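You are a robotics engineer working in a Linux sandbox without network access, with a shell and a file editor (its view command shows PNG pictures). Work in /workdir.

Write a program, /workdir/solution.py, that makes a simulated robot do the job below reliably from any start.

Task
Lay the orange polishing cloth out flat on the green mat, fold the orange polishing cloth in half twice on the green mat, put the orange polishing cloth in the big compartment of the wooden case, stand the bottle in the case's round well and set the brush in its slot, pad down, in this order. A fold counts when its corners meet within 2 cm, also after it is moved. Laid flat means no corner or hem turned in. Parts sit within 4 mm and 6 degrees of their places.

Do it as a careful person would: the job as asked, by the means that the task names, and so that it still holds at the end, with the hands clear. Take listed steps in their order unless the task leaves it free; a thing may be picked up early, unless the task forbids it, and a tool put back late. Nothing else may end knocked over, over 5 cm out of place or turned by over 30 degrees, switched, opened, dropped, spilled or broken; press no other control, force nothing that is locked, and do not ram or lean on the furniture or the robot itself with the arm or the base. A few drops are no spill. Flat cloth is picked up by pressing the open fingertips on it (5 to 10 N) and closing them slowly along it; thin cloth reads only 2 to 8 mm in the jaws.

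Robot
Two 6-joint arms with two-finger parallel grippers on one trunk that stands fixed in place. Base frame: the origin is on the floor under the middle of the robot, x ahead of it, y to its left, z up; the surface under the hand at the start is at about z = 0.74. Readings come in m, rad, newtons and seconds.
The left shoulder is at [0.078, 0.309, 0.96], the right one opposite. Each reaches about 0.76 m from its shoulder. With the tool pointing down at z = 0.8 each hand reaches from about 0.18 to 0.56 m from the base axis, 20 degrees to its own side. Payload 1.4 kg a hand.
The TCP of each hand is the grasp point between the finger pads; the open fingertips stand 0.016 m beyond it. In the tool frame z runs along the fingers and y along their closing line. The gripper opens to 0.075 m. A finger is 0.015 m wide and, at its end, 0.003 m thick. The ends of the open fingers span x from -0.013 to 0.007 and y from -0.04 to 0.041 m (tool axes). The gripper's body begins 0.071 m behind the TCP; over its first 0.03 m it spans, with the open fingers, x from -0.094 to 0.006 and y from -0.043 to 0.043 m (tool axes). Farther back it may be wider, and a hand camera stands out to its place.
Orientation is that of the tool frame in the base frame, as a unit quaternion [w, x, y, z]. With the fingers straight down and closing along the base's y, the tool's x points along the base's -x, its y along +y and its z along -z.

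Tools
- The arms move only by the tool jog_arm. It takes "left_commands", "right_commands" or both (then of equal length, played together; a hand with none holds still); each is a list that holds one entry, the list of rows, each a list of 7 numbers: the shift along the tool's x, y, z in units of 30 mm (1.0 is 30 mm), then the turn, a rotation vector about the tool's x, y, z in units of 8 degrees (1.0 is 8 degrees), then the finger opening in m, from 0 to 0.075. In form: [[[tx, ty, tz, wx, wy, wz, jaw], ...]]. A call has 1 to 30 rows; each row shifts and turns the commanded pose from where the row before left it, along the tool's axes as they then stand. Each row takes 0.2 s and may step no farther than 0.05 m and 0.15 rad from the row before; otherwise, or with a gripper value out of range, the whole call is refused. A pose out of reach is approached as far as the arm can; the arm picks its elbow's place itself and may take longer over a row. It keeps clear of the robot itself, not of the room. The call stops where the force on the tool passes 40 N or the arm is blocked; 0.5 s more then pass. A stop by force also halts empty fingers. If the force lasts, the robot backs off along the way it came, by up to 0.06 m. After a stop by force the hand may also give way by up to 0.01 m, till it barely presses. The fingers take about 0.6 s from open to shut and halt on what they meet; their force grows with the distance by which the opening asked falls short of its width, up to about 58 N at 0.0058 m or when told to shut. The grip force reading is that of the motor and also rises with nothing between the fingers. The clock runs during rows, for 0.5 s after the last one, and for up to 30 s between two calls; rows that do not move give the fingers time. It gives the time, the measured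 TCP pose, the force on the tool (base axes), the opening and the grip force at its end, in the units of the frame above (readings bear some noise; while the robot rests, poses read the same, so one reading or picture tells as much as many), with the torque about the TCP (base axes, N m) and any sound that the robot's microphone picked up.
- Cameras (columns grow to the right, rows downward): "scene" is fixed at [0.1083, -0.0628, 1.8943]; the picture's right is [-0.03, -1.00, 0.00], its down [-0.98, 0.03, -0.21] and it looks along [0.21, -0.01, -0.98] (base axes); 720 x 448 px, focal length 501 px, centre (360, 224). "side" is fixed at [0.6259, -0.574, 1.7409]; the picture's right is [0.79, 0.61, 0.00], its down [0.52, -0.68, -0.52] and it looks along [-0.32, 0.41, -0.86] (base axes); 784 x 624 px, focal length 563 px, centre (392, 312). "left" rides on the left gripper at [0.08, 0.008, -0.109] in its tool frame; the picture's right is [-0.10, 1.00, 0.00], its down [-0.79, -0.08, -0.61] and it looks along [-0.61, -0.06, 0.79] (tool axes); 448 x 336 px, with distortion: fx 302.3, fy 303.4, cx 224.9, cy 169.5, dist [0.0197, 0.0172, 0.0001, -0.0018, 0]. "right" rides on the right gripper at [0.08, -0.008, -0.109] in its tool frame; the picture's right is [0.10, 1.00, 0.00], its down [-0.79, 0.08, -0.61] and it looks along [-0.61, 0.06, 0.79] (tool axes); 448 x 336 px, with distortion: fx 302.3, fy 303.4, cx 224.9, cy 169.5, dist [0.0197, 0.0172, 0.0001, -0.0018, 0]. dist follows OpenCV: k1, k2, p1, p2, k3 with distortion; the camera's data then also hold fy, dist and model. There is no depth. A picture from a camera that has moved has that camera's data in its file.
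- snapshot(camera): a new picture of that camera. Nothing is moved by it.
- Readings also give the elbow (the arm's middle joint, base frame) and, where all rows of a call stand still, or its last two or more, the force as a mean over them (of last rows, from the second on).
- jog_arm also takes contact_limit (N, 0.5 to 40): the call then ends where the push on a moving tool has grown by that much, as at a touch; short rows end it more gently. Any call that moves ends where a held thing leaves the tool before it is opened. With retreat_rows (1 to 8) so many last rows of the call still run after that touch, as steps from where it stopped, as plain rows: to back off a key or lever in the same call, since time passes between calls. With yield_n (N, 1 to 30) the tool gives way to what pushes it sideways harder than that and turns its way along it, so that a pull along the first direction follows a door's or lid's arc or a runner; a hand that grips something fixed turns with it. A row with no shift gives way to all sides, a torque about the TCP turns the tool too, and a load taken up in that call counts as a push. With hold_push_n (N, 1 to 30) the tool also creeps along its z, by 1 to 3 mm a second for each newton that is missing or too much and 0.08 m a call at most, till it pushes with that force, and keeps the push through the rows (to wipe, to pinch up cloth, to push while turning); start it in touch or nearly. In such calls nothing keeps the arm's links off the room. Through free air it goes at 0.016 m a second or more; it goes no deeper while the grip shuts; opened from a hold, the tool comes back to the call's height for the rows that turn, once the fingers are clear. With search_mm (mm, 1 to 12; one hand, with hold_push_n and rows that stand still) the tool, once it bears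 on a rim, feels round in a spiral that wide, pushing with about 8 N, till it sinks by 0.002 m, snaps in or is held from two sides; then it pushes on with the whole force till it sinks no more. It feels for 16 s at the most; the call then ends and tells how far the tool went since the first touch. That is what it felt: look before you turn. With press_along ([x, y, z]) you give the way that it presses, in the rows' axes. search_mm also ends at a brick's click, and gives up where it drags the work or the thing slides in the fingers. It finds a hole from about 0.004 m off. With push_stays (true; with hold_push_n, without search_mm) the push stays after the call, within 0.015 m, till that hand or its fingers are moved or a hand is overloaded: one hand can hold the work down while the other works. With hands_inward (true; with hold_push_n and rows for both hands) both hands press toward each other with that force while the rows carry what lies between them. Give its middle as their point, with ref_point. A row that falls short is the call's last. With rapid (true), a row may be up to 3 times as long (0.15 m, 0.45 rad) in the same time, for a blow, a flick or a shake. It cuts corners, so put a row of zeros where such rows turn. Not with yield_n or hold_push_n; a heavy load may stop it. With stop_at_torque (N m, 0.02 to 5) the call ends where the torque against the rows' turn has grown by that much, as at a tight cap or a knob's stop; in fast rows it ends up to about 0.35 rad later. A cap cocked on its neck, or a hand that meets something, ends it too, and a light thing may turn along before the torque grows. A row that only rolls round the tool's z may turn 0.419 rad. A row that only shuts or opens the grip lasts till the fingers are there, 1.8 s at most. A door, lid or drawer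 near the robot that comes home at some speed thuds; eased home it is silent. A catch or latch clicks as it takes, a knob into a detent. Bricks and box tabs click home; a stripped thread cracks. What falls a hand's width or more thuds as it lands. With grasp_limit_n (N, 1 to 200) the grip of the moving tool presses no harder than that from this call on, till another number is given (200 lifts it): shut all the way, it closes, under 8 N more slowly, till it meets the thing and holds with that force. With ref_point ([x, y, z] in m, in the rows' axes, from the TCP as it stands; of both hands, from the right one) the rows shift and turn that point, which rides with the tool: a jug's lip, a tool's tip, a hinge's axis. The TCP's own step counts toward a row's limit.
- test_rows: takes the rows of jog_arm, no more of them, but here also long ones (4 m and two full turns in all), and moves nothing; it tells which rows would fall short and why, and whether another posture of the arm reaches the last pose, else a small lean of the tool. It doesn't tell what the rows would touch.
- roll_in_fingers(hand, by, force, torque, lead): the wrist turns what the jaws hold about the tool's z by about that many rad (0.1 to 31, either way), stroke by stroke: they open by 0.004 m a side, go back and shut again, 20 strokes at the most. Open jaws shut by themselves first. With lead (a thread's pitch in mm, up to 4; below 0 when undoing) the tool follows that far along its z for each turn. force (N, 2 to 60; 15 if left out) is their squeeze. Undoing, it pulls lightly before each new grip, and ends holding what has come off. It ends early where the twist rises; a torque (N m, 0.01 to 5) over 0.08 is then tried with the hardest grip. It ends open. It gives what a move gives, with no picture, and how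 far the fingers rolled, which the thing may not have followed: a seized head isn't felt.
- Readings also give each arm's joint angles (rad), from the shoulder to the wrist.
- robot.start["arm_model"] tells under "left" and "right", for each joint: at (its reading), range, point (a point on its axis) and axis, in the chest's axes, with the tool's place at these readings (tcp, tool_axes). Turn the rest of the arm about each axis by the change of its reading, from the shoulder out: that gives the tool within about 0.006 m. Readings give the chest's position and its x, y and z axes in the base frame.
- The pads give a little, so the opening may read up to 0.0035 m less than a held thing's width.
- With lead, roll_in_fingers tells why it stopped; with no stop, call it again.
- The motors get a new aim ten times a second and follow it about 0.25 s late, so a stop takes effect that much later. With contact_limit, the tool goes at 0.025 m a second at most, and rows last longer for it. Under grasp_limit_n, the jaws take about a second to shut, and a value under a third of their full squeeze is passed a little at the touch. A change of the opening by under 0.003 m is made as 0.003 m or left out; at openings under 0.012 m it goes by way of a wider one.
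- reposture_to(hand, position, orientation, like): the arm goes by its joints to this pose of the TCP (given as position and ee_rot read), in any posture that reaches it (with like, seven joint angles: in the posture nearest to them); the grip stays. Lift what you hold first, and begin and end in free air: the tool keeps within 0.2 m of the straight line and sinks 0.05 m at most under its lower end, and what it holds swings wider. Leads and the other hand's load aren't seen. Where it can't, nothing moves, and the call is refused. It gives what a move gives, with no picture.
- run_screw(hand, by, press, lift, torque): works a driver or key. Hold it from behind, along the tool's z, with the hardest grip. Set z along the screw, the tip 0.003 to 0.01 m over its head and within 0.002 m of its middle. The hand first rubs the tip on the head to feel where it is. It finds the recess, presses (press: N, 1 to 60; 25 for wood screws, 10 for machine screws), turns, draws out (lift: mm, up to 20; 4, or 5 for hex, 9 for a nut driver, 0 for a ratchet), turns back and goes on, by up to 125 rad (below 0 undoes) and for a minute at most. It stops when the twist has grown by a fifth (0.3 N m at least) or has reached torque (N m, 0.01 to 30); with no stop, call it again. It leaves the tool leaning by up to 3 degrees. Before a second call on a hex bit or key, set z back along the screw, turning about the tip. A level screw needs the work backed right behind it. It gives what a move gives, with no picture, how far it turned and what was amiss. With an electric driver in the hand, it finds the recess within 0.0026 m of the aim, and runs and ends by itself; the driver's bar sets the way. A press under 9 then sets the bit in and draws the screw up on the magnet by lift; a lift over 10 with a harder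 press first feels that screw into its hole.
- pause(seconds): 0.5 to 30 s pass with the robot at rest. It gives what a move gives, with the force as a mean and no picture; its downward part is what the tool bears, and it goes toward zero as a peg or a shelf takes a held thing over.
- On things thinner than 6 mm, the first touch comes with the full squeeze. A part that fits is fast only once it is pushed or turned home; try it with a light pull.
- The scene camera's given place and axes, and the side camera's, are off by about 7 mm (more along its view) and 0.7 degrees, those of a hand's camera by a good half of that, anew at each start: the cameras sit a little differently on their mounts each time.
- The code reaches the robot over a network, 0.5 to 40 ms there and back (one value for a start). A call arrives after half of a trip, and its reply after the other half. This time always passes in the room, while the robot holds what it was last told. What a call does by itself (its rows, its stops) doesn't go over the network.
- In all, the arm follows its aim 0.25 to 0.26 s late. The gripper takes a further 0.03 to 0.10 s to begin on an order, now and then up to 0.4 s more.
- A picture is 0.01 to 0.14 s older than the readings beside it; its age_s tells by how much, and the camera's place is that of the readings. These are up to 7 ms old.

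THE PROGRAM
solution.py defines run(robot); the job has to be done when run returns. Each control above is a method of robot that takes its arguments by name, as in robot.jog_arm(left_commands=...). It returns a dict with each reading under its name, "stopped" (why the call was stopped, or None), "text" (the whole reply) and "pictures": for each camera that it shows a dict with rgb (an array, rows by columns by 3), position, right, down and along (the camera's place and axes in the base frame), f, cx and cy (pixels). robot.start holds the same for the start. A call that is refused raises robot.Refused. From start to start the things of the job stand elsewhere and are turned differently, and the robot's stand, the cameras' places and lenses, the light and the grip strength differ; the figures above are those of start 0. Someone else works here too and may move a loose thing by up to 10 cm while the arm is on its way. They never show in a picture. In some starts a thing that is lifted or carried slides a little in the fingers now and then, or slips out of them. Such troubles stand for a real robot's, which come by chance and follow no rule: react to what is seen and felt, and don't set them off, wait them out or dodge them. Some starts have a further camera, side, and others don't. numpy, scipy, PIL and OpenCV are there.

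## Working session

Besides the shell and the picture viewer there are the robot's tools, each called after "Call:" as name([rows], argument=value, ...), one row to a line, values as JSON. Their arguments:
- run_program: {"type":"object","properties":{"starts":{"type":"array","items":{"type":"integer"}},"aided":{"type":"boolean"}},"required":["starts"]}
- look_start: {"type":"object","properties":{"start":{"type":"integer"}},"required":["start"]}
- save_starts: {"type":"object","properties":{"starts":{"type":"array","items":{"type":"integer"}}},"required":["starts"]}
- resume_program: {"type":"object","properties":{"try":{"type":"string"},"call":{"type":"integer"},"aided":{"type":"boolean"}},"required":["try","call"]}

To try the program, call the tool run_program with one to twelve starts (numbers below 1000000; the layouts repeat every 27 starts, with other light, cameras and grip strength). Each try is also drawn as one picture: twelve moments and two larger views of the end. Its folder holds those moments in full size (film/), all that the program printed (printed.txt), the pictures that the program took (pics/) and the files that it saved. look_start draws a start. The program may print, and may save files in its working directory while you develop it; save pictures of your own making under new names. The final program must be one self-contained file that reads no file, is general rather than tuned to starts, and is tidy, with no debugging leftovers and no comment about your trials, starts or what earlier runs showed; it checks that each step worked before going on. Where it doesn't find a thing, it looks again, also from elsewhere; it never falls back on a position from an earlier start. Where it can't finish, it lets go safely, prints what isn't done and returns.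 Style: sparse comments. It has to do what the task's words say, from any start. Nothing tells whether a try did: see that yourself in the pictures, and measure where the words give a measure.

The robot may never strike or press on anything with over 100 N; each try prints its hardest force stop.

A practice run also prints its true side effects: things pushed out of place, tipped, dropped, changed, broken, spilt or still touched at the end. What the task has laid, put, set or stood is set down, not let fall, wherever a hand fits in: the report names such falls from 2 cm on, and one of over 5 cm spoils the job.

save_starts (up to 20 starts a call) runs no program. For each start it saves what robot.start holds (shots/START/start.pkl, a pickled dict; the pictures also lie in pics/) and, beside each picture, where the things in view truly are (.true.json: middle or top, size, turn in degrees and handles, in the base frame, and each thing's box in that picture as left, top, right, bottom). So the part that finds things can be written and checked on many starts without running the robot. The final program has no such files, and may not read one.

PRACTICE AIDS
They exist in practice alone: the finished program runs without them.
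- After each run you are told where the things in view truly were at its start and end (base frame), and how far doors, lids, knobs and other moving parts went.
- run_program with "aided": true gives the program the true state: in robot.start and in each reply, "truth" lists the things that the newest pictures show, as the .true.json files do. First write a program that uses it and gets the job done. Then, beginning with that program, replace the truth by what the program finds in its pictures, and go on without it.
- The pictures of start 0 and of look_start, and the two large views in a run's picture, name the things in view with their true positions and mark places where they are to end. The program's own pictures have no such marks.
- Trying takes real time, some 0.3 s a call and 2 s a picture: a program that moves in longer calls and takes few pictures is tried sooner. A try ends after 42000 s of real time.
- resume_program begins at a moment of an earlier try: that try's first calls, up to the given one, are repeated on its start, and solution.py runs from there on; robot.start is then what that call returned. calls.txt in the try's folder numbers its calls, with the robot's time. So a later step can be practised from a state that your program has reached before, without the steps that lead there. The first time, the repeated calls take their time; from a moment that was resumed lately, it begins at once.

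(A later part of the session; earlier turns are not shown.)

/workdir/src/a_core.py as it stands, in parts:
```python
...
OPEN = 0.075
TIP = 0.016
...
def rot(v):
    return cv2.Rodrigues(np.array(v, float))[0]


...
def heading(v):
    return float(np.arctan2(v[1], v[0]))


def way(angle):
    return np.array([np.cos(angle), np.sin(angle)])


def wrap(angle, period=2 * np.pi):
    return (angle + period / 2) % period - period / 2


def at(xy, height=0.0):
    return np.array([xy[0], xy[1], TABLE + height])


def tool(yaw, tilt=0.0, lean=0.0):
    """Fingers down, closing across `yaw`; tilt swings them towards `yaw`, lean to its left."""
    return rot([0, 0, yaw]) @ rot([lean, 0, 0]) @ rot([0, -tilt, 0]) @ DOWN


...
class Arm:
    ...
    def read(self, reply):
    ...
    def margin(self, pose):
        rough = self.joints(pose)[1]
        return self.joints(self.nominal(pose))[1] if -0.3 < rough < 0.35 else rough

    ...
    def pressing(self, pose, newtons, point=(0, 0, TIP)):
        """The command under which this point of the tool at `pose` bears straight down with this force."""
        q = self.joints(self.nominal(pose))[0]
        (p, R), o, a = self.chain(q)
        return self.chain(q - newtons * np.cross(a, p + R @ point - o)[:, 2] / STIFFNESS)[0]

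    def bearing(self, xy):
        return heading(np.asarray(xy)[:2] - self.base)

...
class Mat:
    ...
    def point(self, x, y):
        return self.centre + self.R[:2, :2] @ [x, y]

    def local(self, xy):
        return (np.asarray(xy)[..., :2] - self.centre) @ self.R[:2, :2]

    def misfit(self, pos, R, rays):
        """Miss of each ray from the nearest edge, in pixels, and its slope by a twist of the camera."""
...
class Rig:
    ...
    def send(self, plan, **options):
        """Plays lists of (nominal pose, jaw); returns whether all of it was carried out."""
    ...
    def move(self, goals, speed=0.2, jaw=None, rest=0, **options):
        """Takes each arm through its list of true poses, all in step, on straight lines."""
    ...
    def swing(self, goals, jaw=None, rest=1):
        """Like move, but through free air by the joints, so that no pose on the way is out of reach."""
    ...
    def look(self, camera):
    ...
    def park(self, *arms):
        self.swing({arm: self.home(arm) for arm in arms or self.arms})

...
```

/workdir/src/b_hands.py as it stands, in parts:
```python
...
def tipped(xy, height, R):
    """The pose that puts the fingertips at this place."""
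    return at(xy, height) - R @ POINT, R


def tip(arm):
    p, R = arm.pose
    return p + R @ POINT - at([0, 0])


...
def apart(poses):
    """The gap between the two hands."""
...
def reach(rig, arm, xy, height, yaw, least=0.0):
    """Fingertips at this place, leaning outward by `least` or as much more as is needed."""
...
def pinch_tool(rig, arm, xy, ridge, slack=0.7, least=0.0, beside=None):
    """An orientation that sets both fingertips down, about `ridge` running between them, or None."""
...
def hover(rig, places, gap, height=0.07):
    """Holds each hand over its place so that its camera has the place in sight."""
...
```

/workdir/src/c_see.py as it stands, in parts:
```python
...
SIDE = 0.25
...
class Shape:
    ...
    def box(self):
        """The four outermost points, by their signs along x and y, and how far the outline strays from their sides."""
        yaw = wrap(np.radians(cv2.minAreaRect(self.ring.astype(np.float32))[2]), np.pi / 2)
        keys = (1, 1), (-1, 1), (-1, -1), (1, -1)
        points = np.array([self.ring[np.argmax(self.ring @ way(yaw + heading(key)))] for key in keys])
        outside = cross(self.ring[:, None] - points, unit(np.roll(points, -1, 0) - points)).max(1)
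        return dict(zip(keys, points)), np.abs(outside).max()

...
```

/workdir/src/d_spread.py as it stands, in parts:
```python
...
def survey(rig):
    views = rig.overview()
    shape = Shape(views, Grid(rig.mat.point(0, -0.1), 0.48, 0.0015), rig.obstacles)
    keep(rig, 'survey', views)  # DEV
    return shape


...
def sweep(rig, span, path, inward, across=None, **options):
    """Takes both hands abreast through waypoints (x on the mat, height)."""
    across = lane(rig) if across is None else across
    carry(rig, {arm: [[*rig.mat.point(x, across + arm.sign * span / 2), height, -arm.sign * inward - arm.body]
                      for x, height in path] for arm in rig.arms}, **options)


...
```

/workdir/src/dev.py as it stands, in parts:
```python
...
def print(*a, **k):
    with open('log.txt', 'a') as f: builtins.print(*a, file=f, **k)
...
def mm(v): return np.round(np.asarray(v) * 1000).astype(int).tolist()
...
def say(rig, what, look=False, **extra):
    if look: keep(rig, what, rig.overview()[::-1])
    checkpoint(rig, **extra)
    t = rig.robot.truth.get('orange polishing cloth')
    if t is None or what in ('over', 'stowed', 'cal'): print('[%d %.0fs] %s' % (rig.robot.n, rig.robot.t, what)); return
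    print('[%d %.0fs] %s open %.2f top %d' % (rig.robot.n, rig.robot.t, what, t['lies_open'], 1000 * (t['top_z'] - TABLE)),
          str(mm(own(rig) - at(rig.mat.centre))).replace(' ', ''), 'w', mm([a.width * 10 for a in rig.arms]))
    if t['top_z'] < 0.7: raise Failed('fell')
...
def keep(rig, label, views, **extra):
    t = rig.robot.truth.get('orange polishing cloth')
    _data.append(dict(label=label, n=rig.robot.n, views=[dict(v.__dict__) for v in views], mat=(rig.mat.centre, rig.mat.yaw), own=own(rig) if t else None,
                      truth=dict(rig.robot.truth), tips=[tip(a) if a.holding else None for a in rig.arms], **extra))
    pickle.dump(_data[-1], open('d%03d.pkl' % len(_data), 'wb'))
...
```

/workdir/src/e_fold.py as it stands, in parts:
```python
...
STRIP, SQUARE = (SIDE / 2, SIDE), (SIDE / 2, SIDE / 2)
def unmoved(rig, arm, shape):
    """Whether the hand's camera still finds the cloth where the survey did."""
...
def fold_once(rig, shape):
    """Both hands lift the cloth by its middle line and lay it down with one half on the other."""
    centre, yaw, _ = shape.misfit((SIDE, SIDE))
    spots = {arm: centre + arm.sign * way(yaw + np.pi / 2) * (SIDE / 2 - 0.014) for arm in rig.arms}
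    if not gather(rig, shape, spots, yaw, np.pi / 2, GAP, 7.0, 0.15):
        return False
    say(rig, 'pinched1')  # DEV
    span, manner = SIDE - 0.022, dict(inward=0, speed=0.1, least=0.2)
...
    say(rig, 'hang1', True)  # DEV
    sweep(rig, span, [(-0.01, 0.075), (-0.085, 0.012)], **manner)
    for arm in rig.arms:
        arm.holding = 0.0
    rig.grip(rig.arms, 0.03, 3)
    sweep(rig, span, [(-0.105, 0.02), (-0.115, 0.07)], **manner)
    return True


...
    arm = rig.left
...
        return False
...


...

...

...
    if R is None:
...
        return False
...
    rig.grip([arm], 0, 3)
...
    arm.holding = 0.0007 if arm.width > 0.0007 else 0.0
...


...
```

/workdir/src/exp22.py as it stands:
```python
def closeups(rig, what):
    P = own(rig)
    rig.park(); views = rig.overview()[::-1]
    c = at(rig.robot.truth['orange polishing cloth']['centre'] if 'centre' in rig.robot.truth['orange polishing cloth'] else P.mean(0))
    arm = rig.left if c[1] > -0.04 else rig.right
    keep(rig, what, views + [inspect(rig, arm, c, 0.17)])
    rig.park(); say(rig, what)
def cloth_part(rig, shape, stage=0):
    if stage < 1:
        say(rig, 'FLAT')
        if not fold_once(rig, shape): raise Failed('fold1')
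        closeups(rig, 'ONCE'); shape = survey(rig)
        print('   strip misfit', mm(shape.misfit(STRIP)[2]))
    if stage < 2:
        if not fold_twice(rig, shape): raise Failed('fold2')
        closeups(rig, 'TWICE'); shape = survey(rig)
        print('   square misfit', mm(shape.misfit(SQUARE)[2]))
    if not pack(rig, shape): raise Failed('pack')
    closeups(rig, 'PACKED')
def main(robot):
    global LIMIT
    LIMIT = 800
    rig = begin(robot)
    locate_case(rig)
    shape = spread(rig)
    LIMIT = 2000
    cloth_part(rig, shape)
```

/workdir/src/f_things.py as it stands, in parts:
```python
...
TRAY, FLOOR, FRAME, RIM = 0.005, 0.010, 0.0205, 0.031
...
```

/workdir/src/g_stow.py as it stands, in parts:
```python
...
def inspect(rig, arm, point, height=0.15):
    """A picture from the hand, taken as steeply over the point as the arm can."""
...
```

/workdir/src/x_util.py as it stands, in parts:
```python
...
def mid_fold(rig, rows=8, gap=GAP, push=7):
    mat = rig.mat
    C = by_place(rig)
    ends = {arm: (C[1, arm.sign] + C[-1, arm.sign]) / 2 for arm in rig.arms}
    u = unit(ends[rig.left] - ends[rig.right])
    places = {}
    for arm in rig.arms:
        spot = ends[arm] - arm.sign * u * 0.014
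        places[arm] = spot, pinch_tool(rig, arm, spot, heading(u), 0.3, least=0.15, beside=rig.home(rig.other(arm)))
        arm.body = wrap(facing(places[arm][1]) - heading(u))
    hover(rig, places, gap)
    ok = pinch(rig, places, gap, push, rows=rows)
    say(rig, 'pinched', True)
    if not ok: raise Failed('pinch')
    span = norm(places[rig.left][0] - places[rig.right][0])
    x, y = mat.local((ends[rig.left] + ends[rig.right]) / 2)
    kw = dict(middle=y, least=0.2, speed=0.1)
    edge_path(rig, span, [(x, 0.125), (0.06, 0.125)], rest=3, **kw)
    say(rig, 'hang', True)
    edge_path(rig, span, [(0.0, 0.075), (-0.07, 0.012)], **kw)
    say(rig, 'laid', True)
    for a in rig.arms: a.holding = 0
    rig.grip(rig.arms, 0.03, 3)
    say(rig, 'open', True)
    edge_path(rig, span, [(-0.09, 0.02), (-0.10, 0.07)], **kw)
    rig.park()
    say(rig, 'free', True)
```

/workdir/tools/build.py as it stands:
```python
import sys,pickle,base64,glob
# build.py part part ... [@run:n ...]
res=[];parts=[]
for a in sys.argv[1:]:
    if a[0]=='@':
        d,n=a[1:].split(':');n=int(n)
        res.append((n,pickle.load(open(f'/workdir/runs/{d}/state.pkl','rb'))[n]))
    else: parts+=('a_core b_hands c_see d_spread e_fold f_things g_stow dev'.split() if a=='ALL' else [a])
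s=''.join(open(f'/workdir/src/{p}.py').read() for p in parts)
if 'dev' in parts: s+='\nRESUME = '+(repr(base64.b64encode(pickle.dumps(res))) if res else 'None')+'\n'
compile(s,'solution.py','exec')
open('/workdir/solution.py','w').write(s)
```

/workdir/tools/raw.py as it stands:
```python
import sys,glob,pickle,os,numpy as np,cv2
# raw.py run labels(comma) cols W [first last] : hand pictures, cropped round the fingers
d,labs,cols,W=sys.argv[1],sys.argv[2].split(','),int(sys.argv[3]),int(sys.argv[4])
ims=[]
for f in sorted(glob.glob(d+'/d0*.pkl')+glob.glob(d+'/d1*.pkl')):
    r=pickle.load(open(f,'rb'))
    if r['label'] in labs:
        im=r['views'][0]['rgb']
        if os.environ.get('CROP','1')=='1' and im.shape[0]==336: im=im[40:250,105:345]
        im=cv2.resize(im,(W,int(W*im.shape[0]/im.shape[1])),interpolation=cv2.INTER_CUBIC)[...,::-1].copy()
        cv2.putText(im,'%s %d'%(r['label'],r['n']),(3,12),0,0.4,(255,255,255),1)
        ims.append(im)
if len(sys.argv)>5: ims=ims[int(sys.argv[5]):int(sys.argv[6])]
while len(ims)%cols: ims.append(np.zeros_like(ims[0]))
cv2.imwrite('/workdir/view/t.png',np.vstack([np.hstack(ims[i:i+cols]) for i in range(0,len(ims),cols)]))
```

Call:
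resume_program(try="runs/038_start14", call=177, aided=true)

```text
start 14: the program ran to its end; ended at 311 s after 24 calls; force stops 0; side effects: none; picture: runs/043_start14/film.png
truly, at the start (base frame, m): orange polishing cloth middle [0.465, -0.309, 0.757], its own corners [[0.476, -0.193, 0.741], [0.47, -0.289, 0.741], [0.515, -0.383, 0.744], [0.474, -0.254, 0.773]], 24% lying open; green mat top [0.525, -0.055, 0.74], turned -90.0 degrees; big compartment of the wooden case top [0.485, 0.298, 0.75], turned -90.0 degrees; cleaner bottle middle [0.523, 0.543, 0.789], turned -73.0 degrees; record brush middle [0.449, 0.432, 0.76], turned -81.0 degrees; cleaning job tray middle [0.485, 0.31, 0.747], turned -90.0 degrees; wooden case middle [0.485, 0.268, 0.758], turned -90.0 degrees
truly, at the end (base frame, m): orange polishing cloth middle [0.513, 0.034, 0.746], its own corners [[0.562, 0.118, 0.752], [0.563, 0.094, 0.747], [0.605, -0.032, 0.741], [0.565, 0.12, 0.741]], 36% lying open; green mat top [0.525, -0.055, 0.74], turned -90.0 degrees; big compartment of the wooden case top [0.485, 0.298, 0.75], turned -90.0 degrees; cleaner bottle middle [0.523, 0.543, 0.789], turned -73.0 degrees; record brush middle [0.449, 0.432, 0.76], turned -81.0 degrees; cleaning job tray middle [0.485, 0.31, 0.747], turned -90.0 degrees; wooden case middle [0.485, 0.268, 0.758], turned -90.0 degrees; channel one fader middle [0.484, -0.698, 0.789], slid to 0.0 (shut 0.0, open 0.07); channel two fader middle [0.481, -0.728, 0.789], slid to 0.008 (shut 0.0, open 0.07); channel three fader middle [0.466, -0.755, 0.789], slid to 0.004 (shut 0.0, open 0.07); channel four fader middle [0.451, -0.781, 0.789], slid to 0.0 (shut 0.0, open 0.07)
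truly, parts that move: channel one fader slides from 0 (shut) to 70 (open) mm: 0 at the start, 0 to 0 on the way, 0 at the end; channel two fader slides from 0 (shut) to 70 (open) mm: 8 at the start, 8 to 8 on the way, 8 at the end; channel three fader slides from 0 (shut) to 70 (open) mm: 4 at the start, 4 to 4 on the way, 4 at the end; channel four fader slides from 0 (shut) to 70 (open) mm: 0 at the start, 0 to 0 on the way, 0 at the end; channel five fader slides from 0 (shut) to 70 (open) mm: 8 at the start, 8 to 8 on the way, 8 at the end; channel six fader slides from 0 (shut) to 70 (open) mm: 4 at the start, 4 to 4 on the way, 4 at the end; effect fader slides from 0 (shut) to 70 (open) mm: 0 at the start, 0 to 0 on the way, 0 at the end
```

```bash
cd /workdir; cat runs/04[123]_*/log.txt | cut -c1-130; D=1 H=0.15 C=5 V=0 python3 tools/cl.py gripped,mid,down,TWICE 260 runs/04[123]_*; python3 - <<'E'
import os
os.system("cd /workdir; D=1 H=0.15 C=4 V=0 python3 tools/cl.py gripped,mid,down,TWICE 290 runs/04[123]_*")
E
```

```text
[165 271s] START open 0.51 top 12 [[37,162,1],[38,157,3],[31,-96,1],[35,-94,1]] w [295, 304]
  margin 0.55 True
   toe 19 0 F [-0.1  0.2  1.3]
   w 22 tip [-8, 31, 10]
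[173 279s] gripped open 0.47 top 19 [[37,162,1],[37,158,3],[19,-87,1],[17,-85,1]] w [295, 22]
[176 282s] mid open 0.29 top 103 [[36,164,1],[36,160,3],[23,5,94],[21,5,80]] w [295, 22]
[179 283s] down open 0.25 top 35 [[36,166,1],[33,166,3],[34,114,34],[35,110,19]] w [295, 22]
   tip [-22, 139, 18]
[180 285s] open open 0.25 top 28 [[36,166,1],[33,165,2],[44,130,27],[42,120,28]] w [295, 245]
   ! 181 right hand out of reach, approached as far as the arm can: row 4 (row 4: the arm can't take that pose from this posture; 
[187 298s] TWICE open 0.29 top 20 [[36,166,1],[33,165,1],[48,181,6],[51,172,11]] w [295, 245]
[134 230s] START open 0.52 top 13 [[45,158,13],[41,161,1],[41,-94,1],[40,-91,5]] w [297, 297]
  margin 0.27 True
   toe 8 -1 F [ 1.9 -3.5  2. ]
   w 0 tip [-9, 30, 8]
[142 238s] gripped open 0.50 top 16 [[45,158,13],[41,161,1],[40,-91,1],[35,-85,2]] w [297, 0]
[145 240s] mid open 0.50 top 13 [[45,158,13],[41,161,1],[40,-91,1],[38,-88,4]] w [297, 0]
[148 242s] down open 0.50 top 13 [[45,158,13],[41,161,1],[40,-91,1],[38,-88,4]] w [297, 0]
   tip [-19, 140, 16]
[149 244s] open open 0.50 top 13 [[45,158,13],[41,161,1],[40,-91,1],[38,-88,4]] w [297, 251]
   ! 150 right hand out of reach, approached as far as the arm can: row 3 (row 3: the arm is stretched; short by 0.005 m and 0.0 r
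[156 257s] TWICE open 0.50 top 13 [[45,158,13],[41,161,1],[40,-91,1],[38,-88,4]] w [297, 251]
[179 281s] START open 0.49 top 13 [[38,160,13],[40,-88,1],[39,-93,1],[40,163,1]] w [296, 296]
  margin 0.26 True
   toe 13 0 F [ 4.6 -3.3  1.7]
   w 19 tip [-8, 30, 9]
[187 294s] gripped open 0.48 top 15 [[39,171,13],[33,-72,2],[33,-78,1],[41,173,1]] w [296, 19]
[190 296s] mid open 0.42 top 88 [[39,171,13],[33,54,81],[38,-80,1],[41,173,1]] w [296, 19]
[193 297s] down open 0.35 top 32 [[38,173,12],[33,152,7],[78,23,1],[41,175,1]] w [296, 19]
   tip [-21, 139, 17]
[194 299s] open open 0.36 top 29 [[38,173,12],[38,149,7],[80,22,1],[41,175,1]] w [296, 244]
   ! 195 right hand out of reach, approached as far as the arm can: row 5 (row 5: the arm is stretched; short by 0.009 m and 0.0 r
[201 311s] TWICE open 0.36 top 30 [[38,173,12],[39,149,7],[80,22,1],[41,175,1]] w [296, 244]
```

View /workdir/view/t.png

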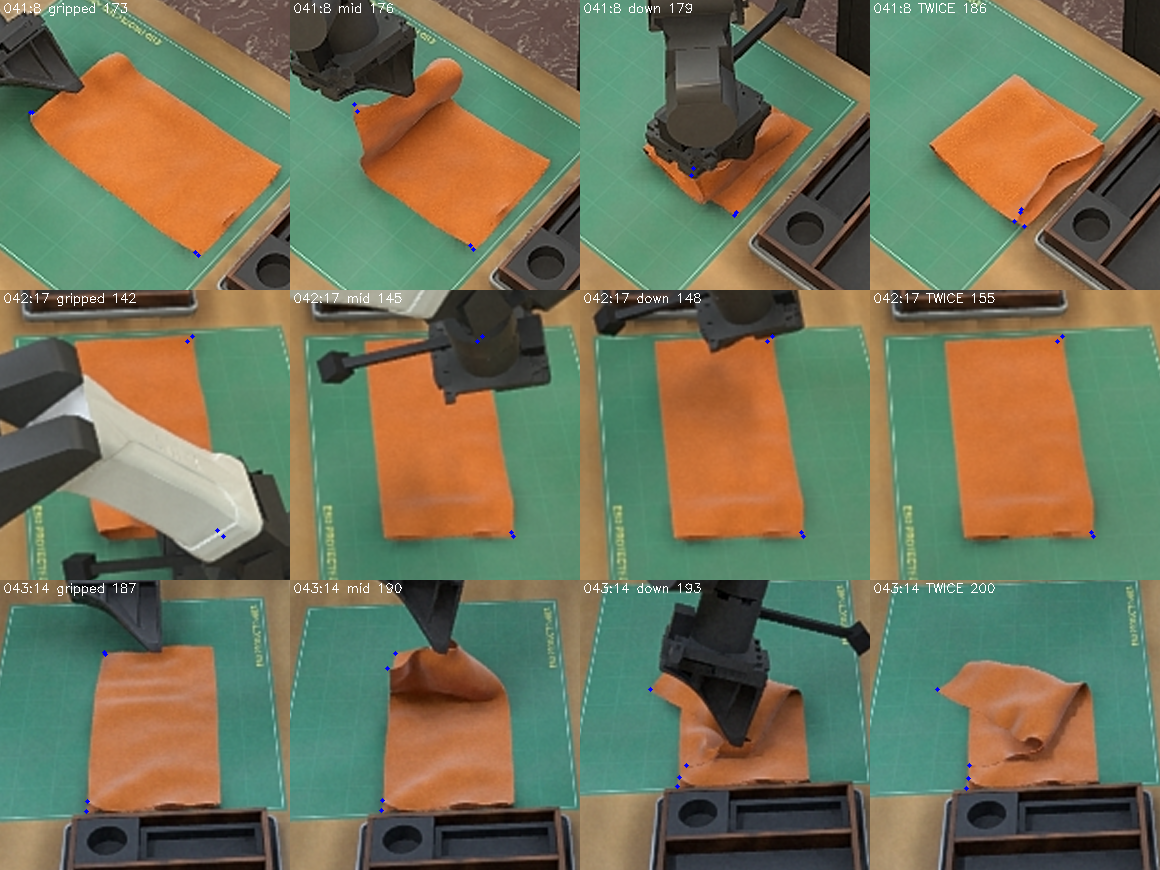

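```bash
cd /workdir && python3 - <<'E'
p='src/e_fold.py'; s=open(p).read()
s=s[:s.index('def set_down')]
s=s.replace("""    sweep(rig, span, [(rig.mat.local(centre)[0], 0.125), (0.06, 0.125)], rest=3, **manner)""","""    manner["across"] = rig.mat.local(centre)[1]
    sweep(rig, span, [(rig.mat.local(centre)[0], 0.125)], **manner)
    manner["across"] = -0.005
    sweep(rig, span, [(0.05, 0.125)], rest=3, **manner)""")
s=s.replace("[(0.0, 0.075), (-0.07, 0.012)]","[(-0.01, 0.075), (-0.085, 0.012)]").replace("[(-0.09, 0.02), (-0.1, 0.07)]","[(-0.105, 0.02), (-0.115, 0.07)]")
s+='''def tunnel(rig, shape, xy, ridge):
    """Draws both layers of a hem up into an arch under which a finger fits."""
    arm = rig.left
    R = pinch_tool(rig, arm, xy, ridge, 0.3)
    if R is None or not hover(rig, {arm: (xy, R)}, OPEN) or not unmoved(rig, arm, shape):
        return False
    rig.move({arm: [tipped(xy, h, R) for h in (0.03, 0.008)]}, speed=0.12)
    rig.send({arm: [(arm.pressing(tipped(xy, 0, R), f), OPEN) for f in np.linspace(0, 18, 4)]})
    rig.grip([arm], 0.032, 7)
    return rig.move({arm: [tipped(xy, h, R) for h in (0.008, 0.05)]}, speed=0.12)


def scoop(rig, xy, ahead, depth, gap):
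    """Slides the left hand's lower finger under an edge and shuts the hand on it."""
    arm, toe = rig.left, np.array([0, gap / 2 + 0.003, TIP])

    def pose(R, advance, height):
        return at(xy + advance * way(ahead), height) - R @ toe, R

    tools = [tool(ahead + np.pi / 2 + turn, tilt, -0.85) for turn in (0, 0.15, 0.3) for tilt in (0, 0.15, 0.3)]
    R = next((R for R in tools if min(arm.margin(pose(R, s, 0)) for s in (-0.012, depth)) > 0.1), None)
    if R is None:
        print('   no scoop tool')  # DEV
        return False
    rig.swing({arm: pose(R, -0.012, 0.06)}, jaw=gap)
    rig.move({arm: [pose(R, -0.012, 0.012), pose(R, -0.01, 0.001)]}, speed=0.1, rest=1)
    keep(rig, 'scoop', [rig.look(arm)])  # DEV
    print('   toe', mm(arm.pose[0] + R @ toe - at(xy)), arm.force)  # DEV
    rig.move({arm: pose(R, depth, 0.001)}, speed=0.04, rest=1)
    keep(rig, 'scoop', [rig.look(arm)])  # DEV
    print('   toe', mm(arm.pose[0] + R @ toe - at(xy)), arm.force)  # DEV
    rig.grip([arm], 0, 3)
    keep(rig, 'scoop', [rig.look(arm)])  # DEV
    arm.holding = 0.0007 if arm.width > 0.0007 else 0.0
    return arm.width > 0.0015


def convey(rig, path, yaw, speed=0.12):
    """Takes the left fingertips through (xy, height, lean), the hand leaning to the left at least that much."""
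    arm, poses = rig.left, []
    for xy, height, lean in path:
        out = arm.bearing(xy)
        options = [tipped(xy, height, rot(tilt * np.array([np.sin(out), -np.cos(out), 0])) @ tool(yaw, 0, -lean))
                   for tilt in np.arange(0, 1.0, 0.04)]
        poses.append(next((p for p in options if arm.margin(p) > 0.13), options[-1]))
    print('   convey', np.round([np.arccos(-R[2, 2]) for _, R in poses], 2))  # DEV
    return rig.move({arm: poses}, speed=speed)


def fold_twice(rig, shape):
    """The left hand takes the strip's left end by its faces and lays it on the right end."""
    arm, mat = rig.left, rig.mat
    centre, yaw, _ = shape.misfit(STRIP)
    left = way(yaw + np.pi / 2)
    end = centre + SIDE / 2 * left
    if not tunnel(rig, shape, end - 0.014 * left, yaw + np.pi / 2):
        return False
    say(rig, 'tunnel', True)  # DEV
    if not scoop(rig, end, yaw - np.pi / 2, 0.018, 0.03):
        return False
    say(rig, 'gripped')  # DEV
    grip = tip(arm)[:2]
    bite, aside = (end - grip) @ left, (grip - end) @ way(yaw)
    print('   bite', mm([bite, aside]))  # DEV
    convey(rig, [(grip, 0.03, 0.8), (mat.point(mat.local(grip)[0], 0.19), 0.06, 0.6)], mat.yaw)
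    shape = survey(rig)
    say(rig, 'dragged', True)  # DEV
    corners, _ = shape.box()
    goal, yaw = (corners[1, -1] + corners[-1, -1]) / 2, heading(corners[1, -1] - corners[-1, -1])
    left = way(yaw + np.pi / 2)
    print('   goal', mm(goal - mat.centre), yaw)  # DEV
    goal = goal + aside * way(yaw)
    path = [(0.18, 0.07, 0.55), (0.125, 0.09, 0.2), (0.07, 0.06, 0), (bite + 0.02, 0.03, 0), (bite + 0.005, 0.012, 0)]
    convey(rig, [(goal + s * left, height, lean) for s, height, lean in path], yaw)
    say(rig, 'down2', True)  # DEV
    arm.holding = 0.0
    rig.grip([arm], 0.02, 3)
    say(rig, 'open2')  # DEV
    convey(rig, [(goal - 0.015 * left, 0.012, 0), (goal - 0.015 * left, 0.06, 0)], yaw, 0.08)
    return True


def pack(rig, shape):
    """Takes the folded cloth by its crease and draws it over the case's wall into the big compartment."""
    arm, case = rig.left, rig.case
    centre, yaw, _ = shape.misfit(SQUARE)
    left = way(yaw + np.pi / 2)
    crease = centre + left * np.percentile((shape.ring - centre) @ left, 90)
    pin = centre - 0.04 * left
    R = reach(rig, rig.right, pin, 0.01, rig.right.bearing(pin), 0.5)[1]
    rig.swing({rig.right: tipped(pin, 0.06, R)}, jaw=0)
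    rig.move({rig.right: tipped(pin, 0.008, R)}, speed=0.1)
    rig.send({rig.right: [(rig.right.pressing(tipped(pin, 0.003, R), 4), 0)] * 2})
    held = scoop(rig, crease, yaw - np.pi / 2, 0.02, 0.04)
    print('   apart', mm(apart({a: a.aim for a in rig.arms})))  # DEV
    rig.move({rig.right: tipped(pin, 0.05, R)}, speed=0.1)
    rig.park(rig.right)
    if not held:
        return False
    say(rig, 'gripped3', True)  # DEV
    yaw = wrap(heading(case.R[:, 0]), np.pi)
    path = [(-0.14, 0.05, 0.7), (-0.06, 0.055, 0.55), (0.03, 0.05, 0.3), (0.07, FLOOR + 0.012, 0.15)]
    convey(rig, [(tip(arm)[:2], 0.03, 0.8)] + [(case.point((0, y)), h, lean) for y, h, lean in path[:2]], yaw, 0.1)
    say(rig, 'over3', True)  # DEV
    convey(rig, [(case.point((0, y)), h, lean) for y, h, lean in path[2:]], yaw, 0.1)
    say(rig, 'down3')  # DEV
    arm.holding = 0.0
    rig.grip([arm], 0.022, 3)
    convey(rig, [(case.point((0, 0.085)), FLOOR + 0.028, 0.15), (case.point((0, 0.085)), 0.1, 0.1)], yaw, 0.08)
    return True
'''
open(p,'w').write(s)
p='src/exp22.py'; s=open(p).read()
s=s.replace("inspect(rig, arm, c, 0.13)","inspect(rig, arm, c, 0.17)")
open(p,'w').write(s)
E
python3 tools/build.py ALL exp22 @038_start17:113 @036_start8:144
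```

```text
(no output)
```

Call:
resume_program(try="runs/036_start8", call=144, aided=true)

```text
start 8: the program ran to its end; ended at 343 s after 74 calls; force stops 0; side effects: care cloth is still touched; picture: runs/044_start8/film.png
truly, at the start (base frame, m): orange polishing cloth middle [0.462, -0.385, 0.754], its own corners [[0.44, -0.281, 0.741], [0.469, -0.356, 0.741], [0.56, -0.476, 0.741], [0.374, -0.395, 0.741]], 35% lying open; green mat top [0.425, -0.055, 0.74], turned -90.0 degrees; big compartment of the wooden case top [0.385, 0.298, 0.75], turned -90.0 degrees; cleaner bottle middle [0.453, 0.543, 0.789], turned -13.0 degrees; record brush middle [0.349, 0.432, 0.76], turned -81.0 degrees; cleaning job tray middle [0.385, 0.31, 0.747], turned -90.0 degrees; wooden case middle [0.385, 0.268, 0.758], turned -90.0 degrees
truly, at the end (base frame, m): orange polishing cloth middle [0.386, -0.043, 0.747], its own corners [[0.499, -0.035, 0.742], [0.397, -0.117, 0.762], [0.425, -0.101, 0.742], [0.416, -0.131, 0.743]], 32% lying open; green mat top [0.425, -0.055, 0.74], turned -90.0 degrees; big compartment of the wooden case top [0.385, 0.298, 0.75], turned -90.0 degrees; cleaner bottle middle [0.453, 0.543, 0.789], turned -13.0 degrees; record brush middle [0.349, 0.432, 0.76], turned -81.0 degrees; wooden case middle [0.385, 0.268, 0.758], turned -90.0 degrees; cleaning job tray middle [0.385, 0.31, 0.747], turned -90.0 degrees; channel one fader middle [0.384, -0.697, 0.789], slid to 0.0 (shut 0.0, open 0.07); channel two fader middle [0.381, -0.728, 0.789], slid to 0.008 (shut 0.0, open 0.07); channel three fader middle [0.366, -0.755, 0.789], slid to 0.004 (shut 0.0, open 0.07); channel four fader middle [0.351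, -0.781, 0.789], slid to 0.0 (shut 0.0, open 0.07); channel five fader middle [0.347, -0.812, 0.789], slid to 0.008 (shut 0.0, open 0.07)
truly, parts that move: channel one fader slides from 0 (shut) to 70 (open) mm: 0 at the start, 0 to 0 on the way, 0 at the end; channel two fader slides from 0 (shut) to 70 (open) mm: 8 at the start, 8 to 8 on the way, 8 at the end; channel three fader slides from 0 (shut) to 70 (open) mm: 4 at the start, 4 to 4 on the way, 4 at the end; channel four fader slides from 0 (shut) to 70 (open) mm: 0 at the start, 0 to 0 on the way, 0 at the end; channel five fader slides from 0 (shut) to 70 (open) mm: 8 at the start, 8 to 8 on the way, 8 at the end; channel six fader slides from 0 (shut) to 70 (open) mm: 4 at the start, 4 to 4 on the way, 4 at the end
```

```bash
cd /workdir; cat runs/044_*/log.txt | cut -c1-130; D=1 H=0.16 C=4 V=0 python3 tools/cl.py ONCE,tunnel,dragged,down2,TWICE,gripped3,over3,PACKED 290 runs/044_*; cp view/t.png view/a.png; python3 tools/raw.py runs/044_start8 scoop 6 193; python3 -c "
import cv2,numpy as np
a,b=cv2.imread('view/a.png'),cv2.imread('view/t.png'); b=cv2.resize(b,(a.shape[1],b.shape[0]*a.shape[1]//b.shape[1])); cv2.imwrite('view/t.png',np.vstack([a,b]))"
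```

```text
[151 242s] free area 1.02 stray 6 open 0.99 top 7 [[-131,159,3],[122,157,1],[120,-95,1],[-133,-92,1]] w [0, 0]
[151 242s]   stretch misfit 4 moves 9 open 0.99 top 7 [[-131,159,3],[122,157,1],[120,-95,1],[-133,-92,1]] w [0, 0]
[151 242s] FLAT open 0.99 top 7 [[-131,159,3],[122,157,1],[120,-95,1],[-133,-92,1]] w [0, 0]
   tool left yaw -1.58 tilt 0.15
   tool right yaw 1.56 tilt 0.15
   unmoved left 0
   unmoved right 0
[158 263s] pinched1 open 0.84 top 29 [[-112,162,2],[103,145,1],[80,-107,1],[-116,-93,1]] w [19, 19]
[162 267s] hang1 open 0.12 top 141 [[51,124,14],[56,109,17],[24,-132,35],[28,-128,14]] w [19, 19]
[171 282s] ONCE open 0.53 top 11 [[29,121,1],[27,107,3],[9,-142,1],[24,-134,3]] w [304, 304]
   strip misfit 9
   unmoved left 0
[181 293s] tunnel open 0.50 top 22 [[10,128,1],[10,116,4],[9,-134,1],[24,-125,4]] w [322, 304]
   toe [2, 11, 3] [ 0.1 -0.3 -0.1]
   toe [0, -17, 2] [-2.1  0.8  2.1]
[188 306s] gripped open 0.51 top 26 [[7,125,1],[-4,103,4],[9,-134,1],[24,-125,4]] w [19, 304]
   bite [29, -5]
   convey [0.8 0.6]
[193 308s] dragged open 0.52 top 71 [[67,167,1],[-9,200,41],[3,-40,2],[-7,-73,2]] w [19, 304]
   goal [-64, -49] -0.35336792635510206
   convey [0.55 0.2  0.   0.   0.04]
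[196 311s] down2 open 0.36 top 29 [[82,86,1],[-20,-8,26],[3,-40,2],[-8,-73,2]] w [19, 304]
[197 313s] open2 open 0.37 top 29 [[82,86,1],[-15,1,21],[3,-40,2],[-8,-73,2]] w [198, 304]
   convey [0.12 0.16]
[204 325s] TWICE open 0.34 top 28 [[77,23,3],[-27,-61,22],[1,-44,2],[-8,-74,3]] w [198, 304]
   square misfit 39
   toe [4, 9, 3] [-0.1 -0.6  0.2]
   toe [-5, -19, 1] [-2.7  1.1  0.8]
   apart 71
EXC <run_path>.Failed: pack []
```

View /workdir/view/t.png

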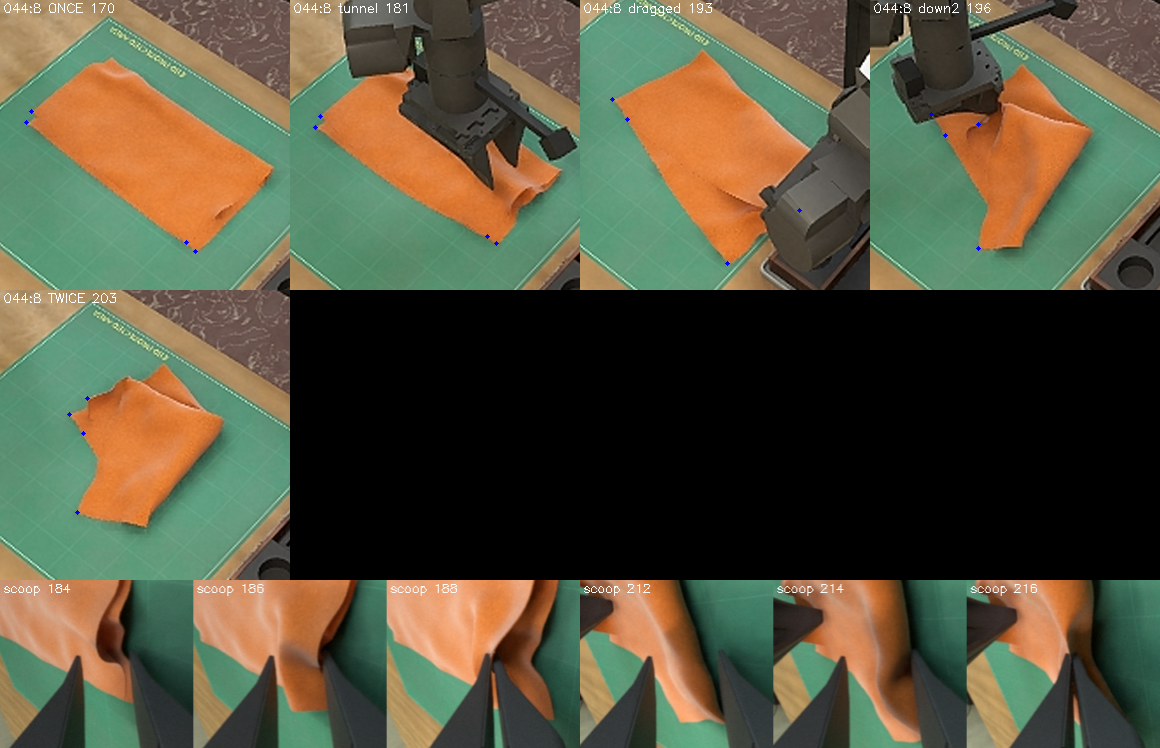

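```bash
cd /workdir && for s in 21 12; do echo "== $s"; sed -e 's/ open [0-9.]* top.*//' runs/038_start$s/log.txt | cut -c1-110 | sed -n '3,34p' | grep -v corners; done; tail -4 runs/038_start11/log.txt | cut -c1-100; tail -5 runs/038_start1/log.txt | cut -c1-80
```

```text
== 21
   take right [-82, -173] c0 miss 11 body 0.0 tilt 0.00 gap 40 w 23
[58 80s] trail right far 0.243
   no tool left [30, 26]
[65 90s] trail right far 0.235
   no tool left [9, 21]
[72 101s] trail right far 0.227
   no tool left [11, 9]
[79 111s] trail right far 0.225
   no tool left [11, 11]
[86 122s] trail right far 0.226
   no tool left [11, 12]
[93 132s] trail right far 0.227
   no tool left [7, 10]
[100 143s] trail right far 0.226
   no tool left [21, 11]
[107 153s] trail right far 0.227
   no tool left [15, 10]
[114 164s] trail right far 0.227
   no tool left [11, 7]
[121 174s] trail right far 0.229
   no tool left [7, 9]
[128 185s] trail right far 0.229
   no tool left [10, 8]
[135 195s] trail right far 0.229
   no tool left [14, 9]
[142 206s] trail right far 0.223
   no tool left [11, 8]
[149 216s] trail right far 0.224
   no tool left [15, 7]
[156 227s] trail right far 0.228
   no tool left [11, 8]
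[163 237s] trail right far 0.226
== 12
   take right [-68, -388] c2 miss 68 body 0.0 tilt 0.00 gap 40 w 21
[57 85s] trail right far 0.235
   take left [-58, -96] c1 miss 35 body 0.1 tilt 0.65 gap 36 w 0
   take left [-44, -100] c1 miss 21 body 0.2 tilt 0.65 gap 46 w 30
[73 122s]   hang 0.189 of 0.192
[79 131s] folded
   take right [-1, -109] c2 miss 3 body -0.8 tilt 0.15 gap 46 w 21
   clean False 206
[87 150s]   hang 0.218 of 0.218
[94 160s] free area 0.34 stray 49
   take right [-1, 16] c3 miss 0 body 0.0 tilt 0.35 gap 40 w 0
   take right [-13, 16] c3 miss 3 body 0.0 tilt 0.35 gap 50 w 23
[115 208s] trail right far 0.176
   no tool left [-26, -113]
[122 218s] trail right far 0.175
   no tool left [9, -104]
[129 229s] trail right far 0.174
   no tool left [9, -104]
[136 239s] trail right far 0.176
   take left [13, -99] c0 miss 1 body -0.5 tilt 0.65 gap 36 w 21
   ! 143 right hand out of reach, approached as far as the arm can: row 8 (row 8: the arm would meet the other
[144 254s]   hang 0.171 of 0.175
   ! 147 right hand out of reach, approached as far as the arm can: row 2 (row 2: the arm would meet the other
[150 263s] folded
[157 273s] trail left far 0.302
   take right [-35, -72] c2 miss 0 body 0.0 tilt 0.00 gap 36 w 18
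[165 286s]   hang 0.286 of 0.286
[171 294s] folded
   take left [-51, 9] c3 miss 2 body 0.8 tilt 0.40 gap 46 w 21
   tool right yaw 1.57 tilt 0.15
   unmoved left 0
   unmoved right 884
EXC <run_path>.Failed: fold1 []
[229 380s] TWICE open 0.25 top 33 [[6,-16,1],[19,-3,2],[29,-24,22],[5,-28,0]] w 
   square misfit 15
   tool left yaw -0.08 tilt 0.55
   unmoved left 1023
EXC <run_path>.Failed: pack []
```

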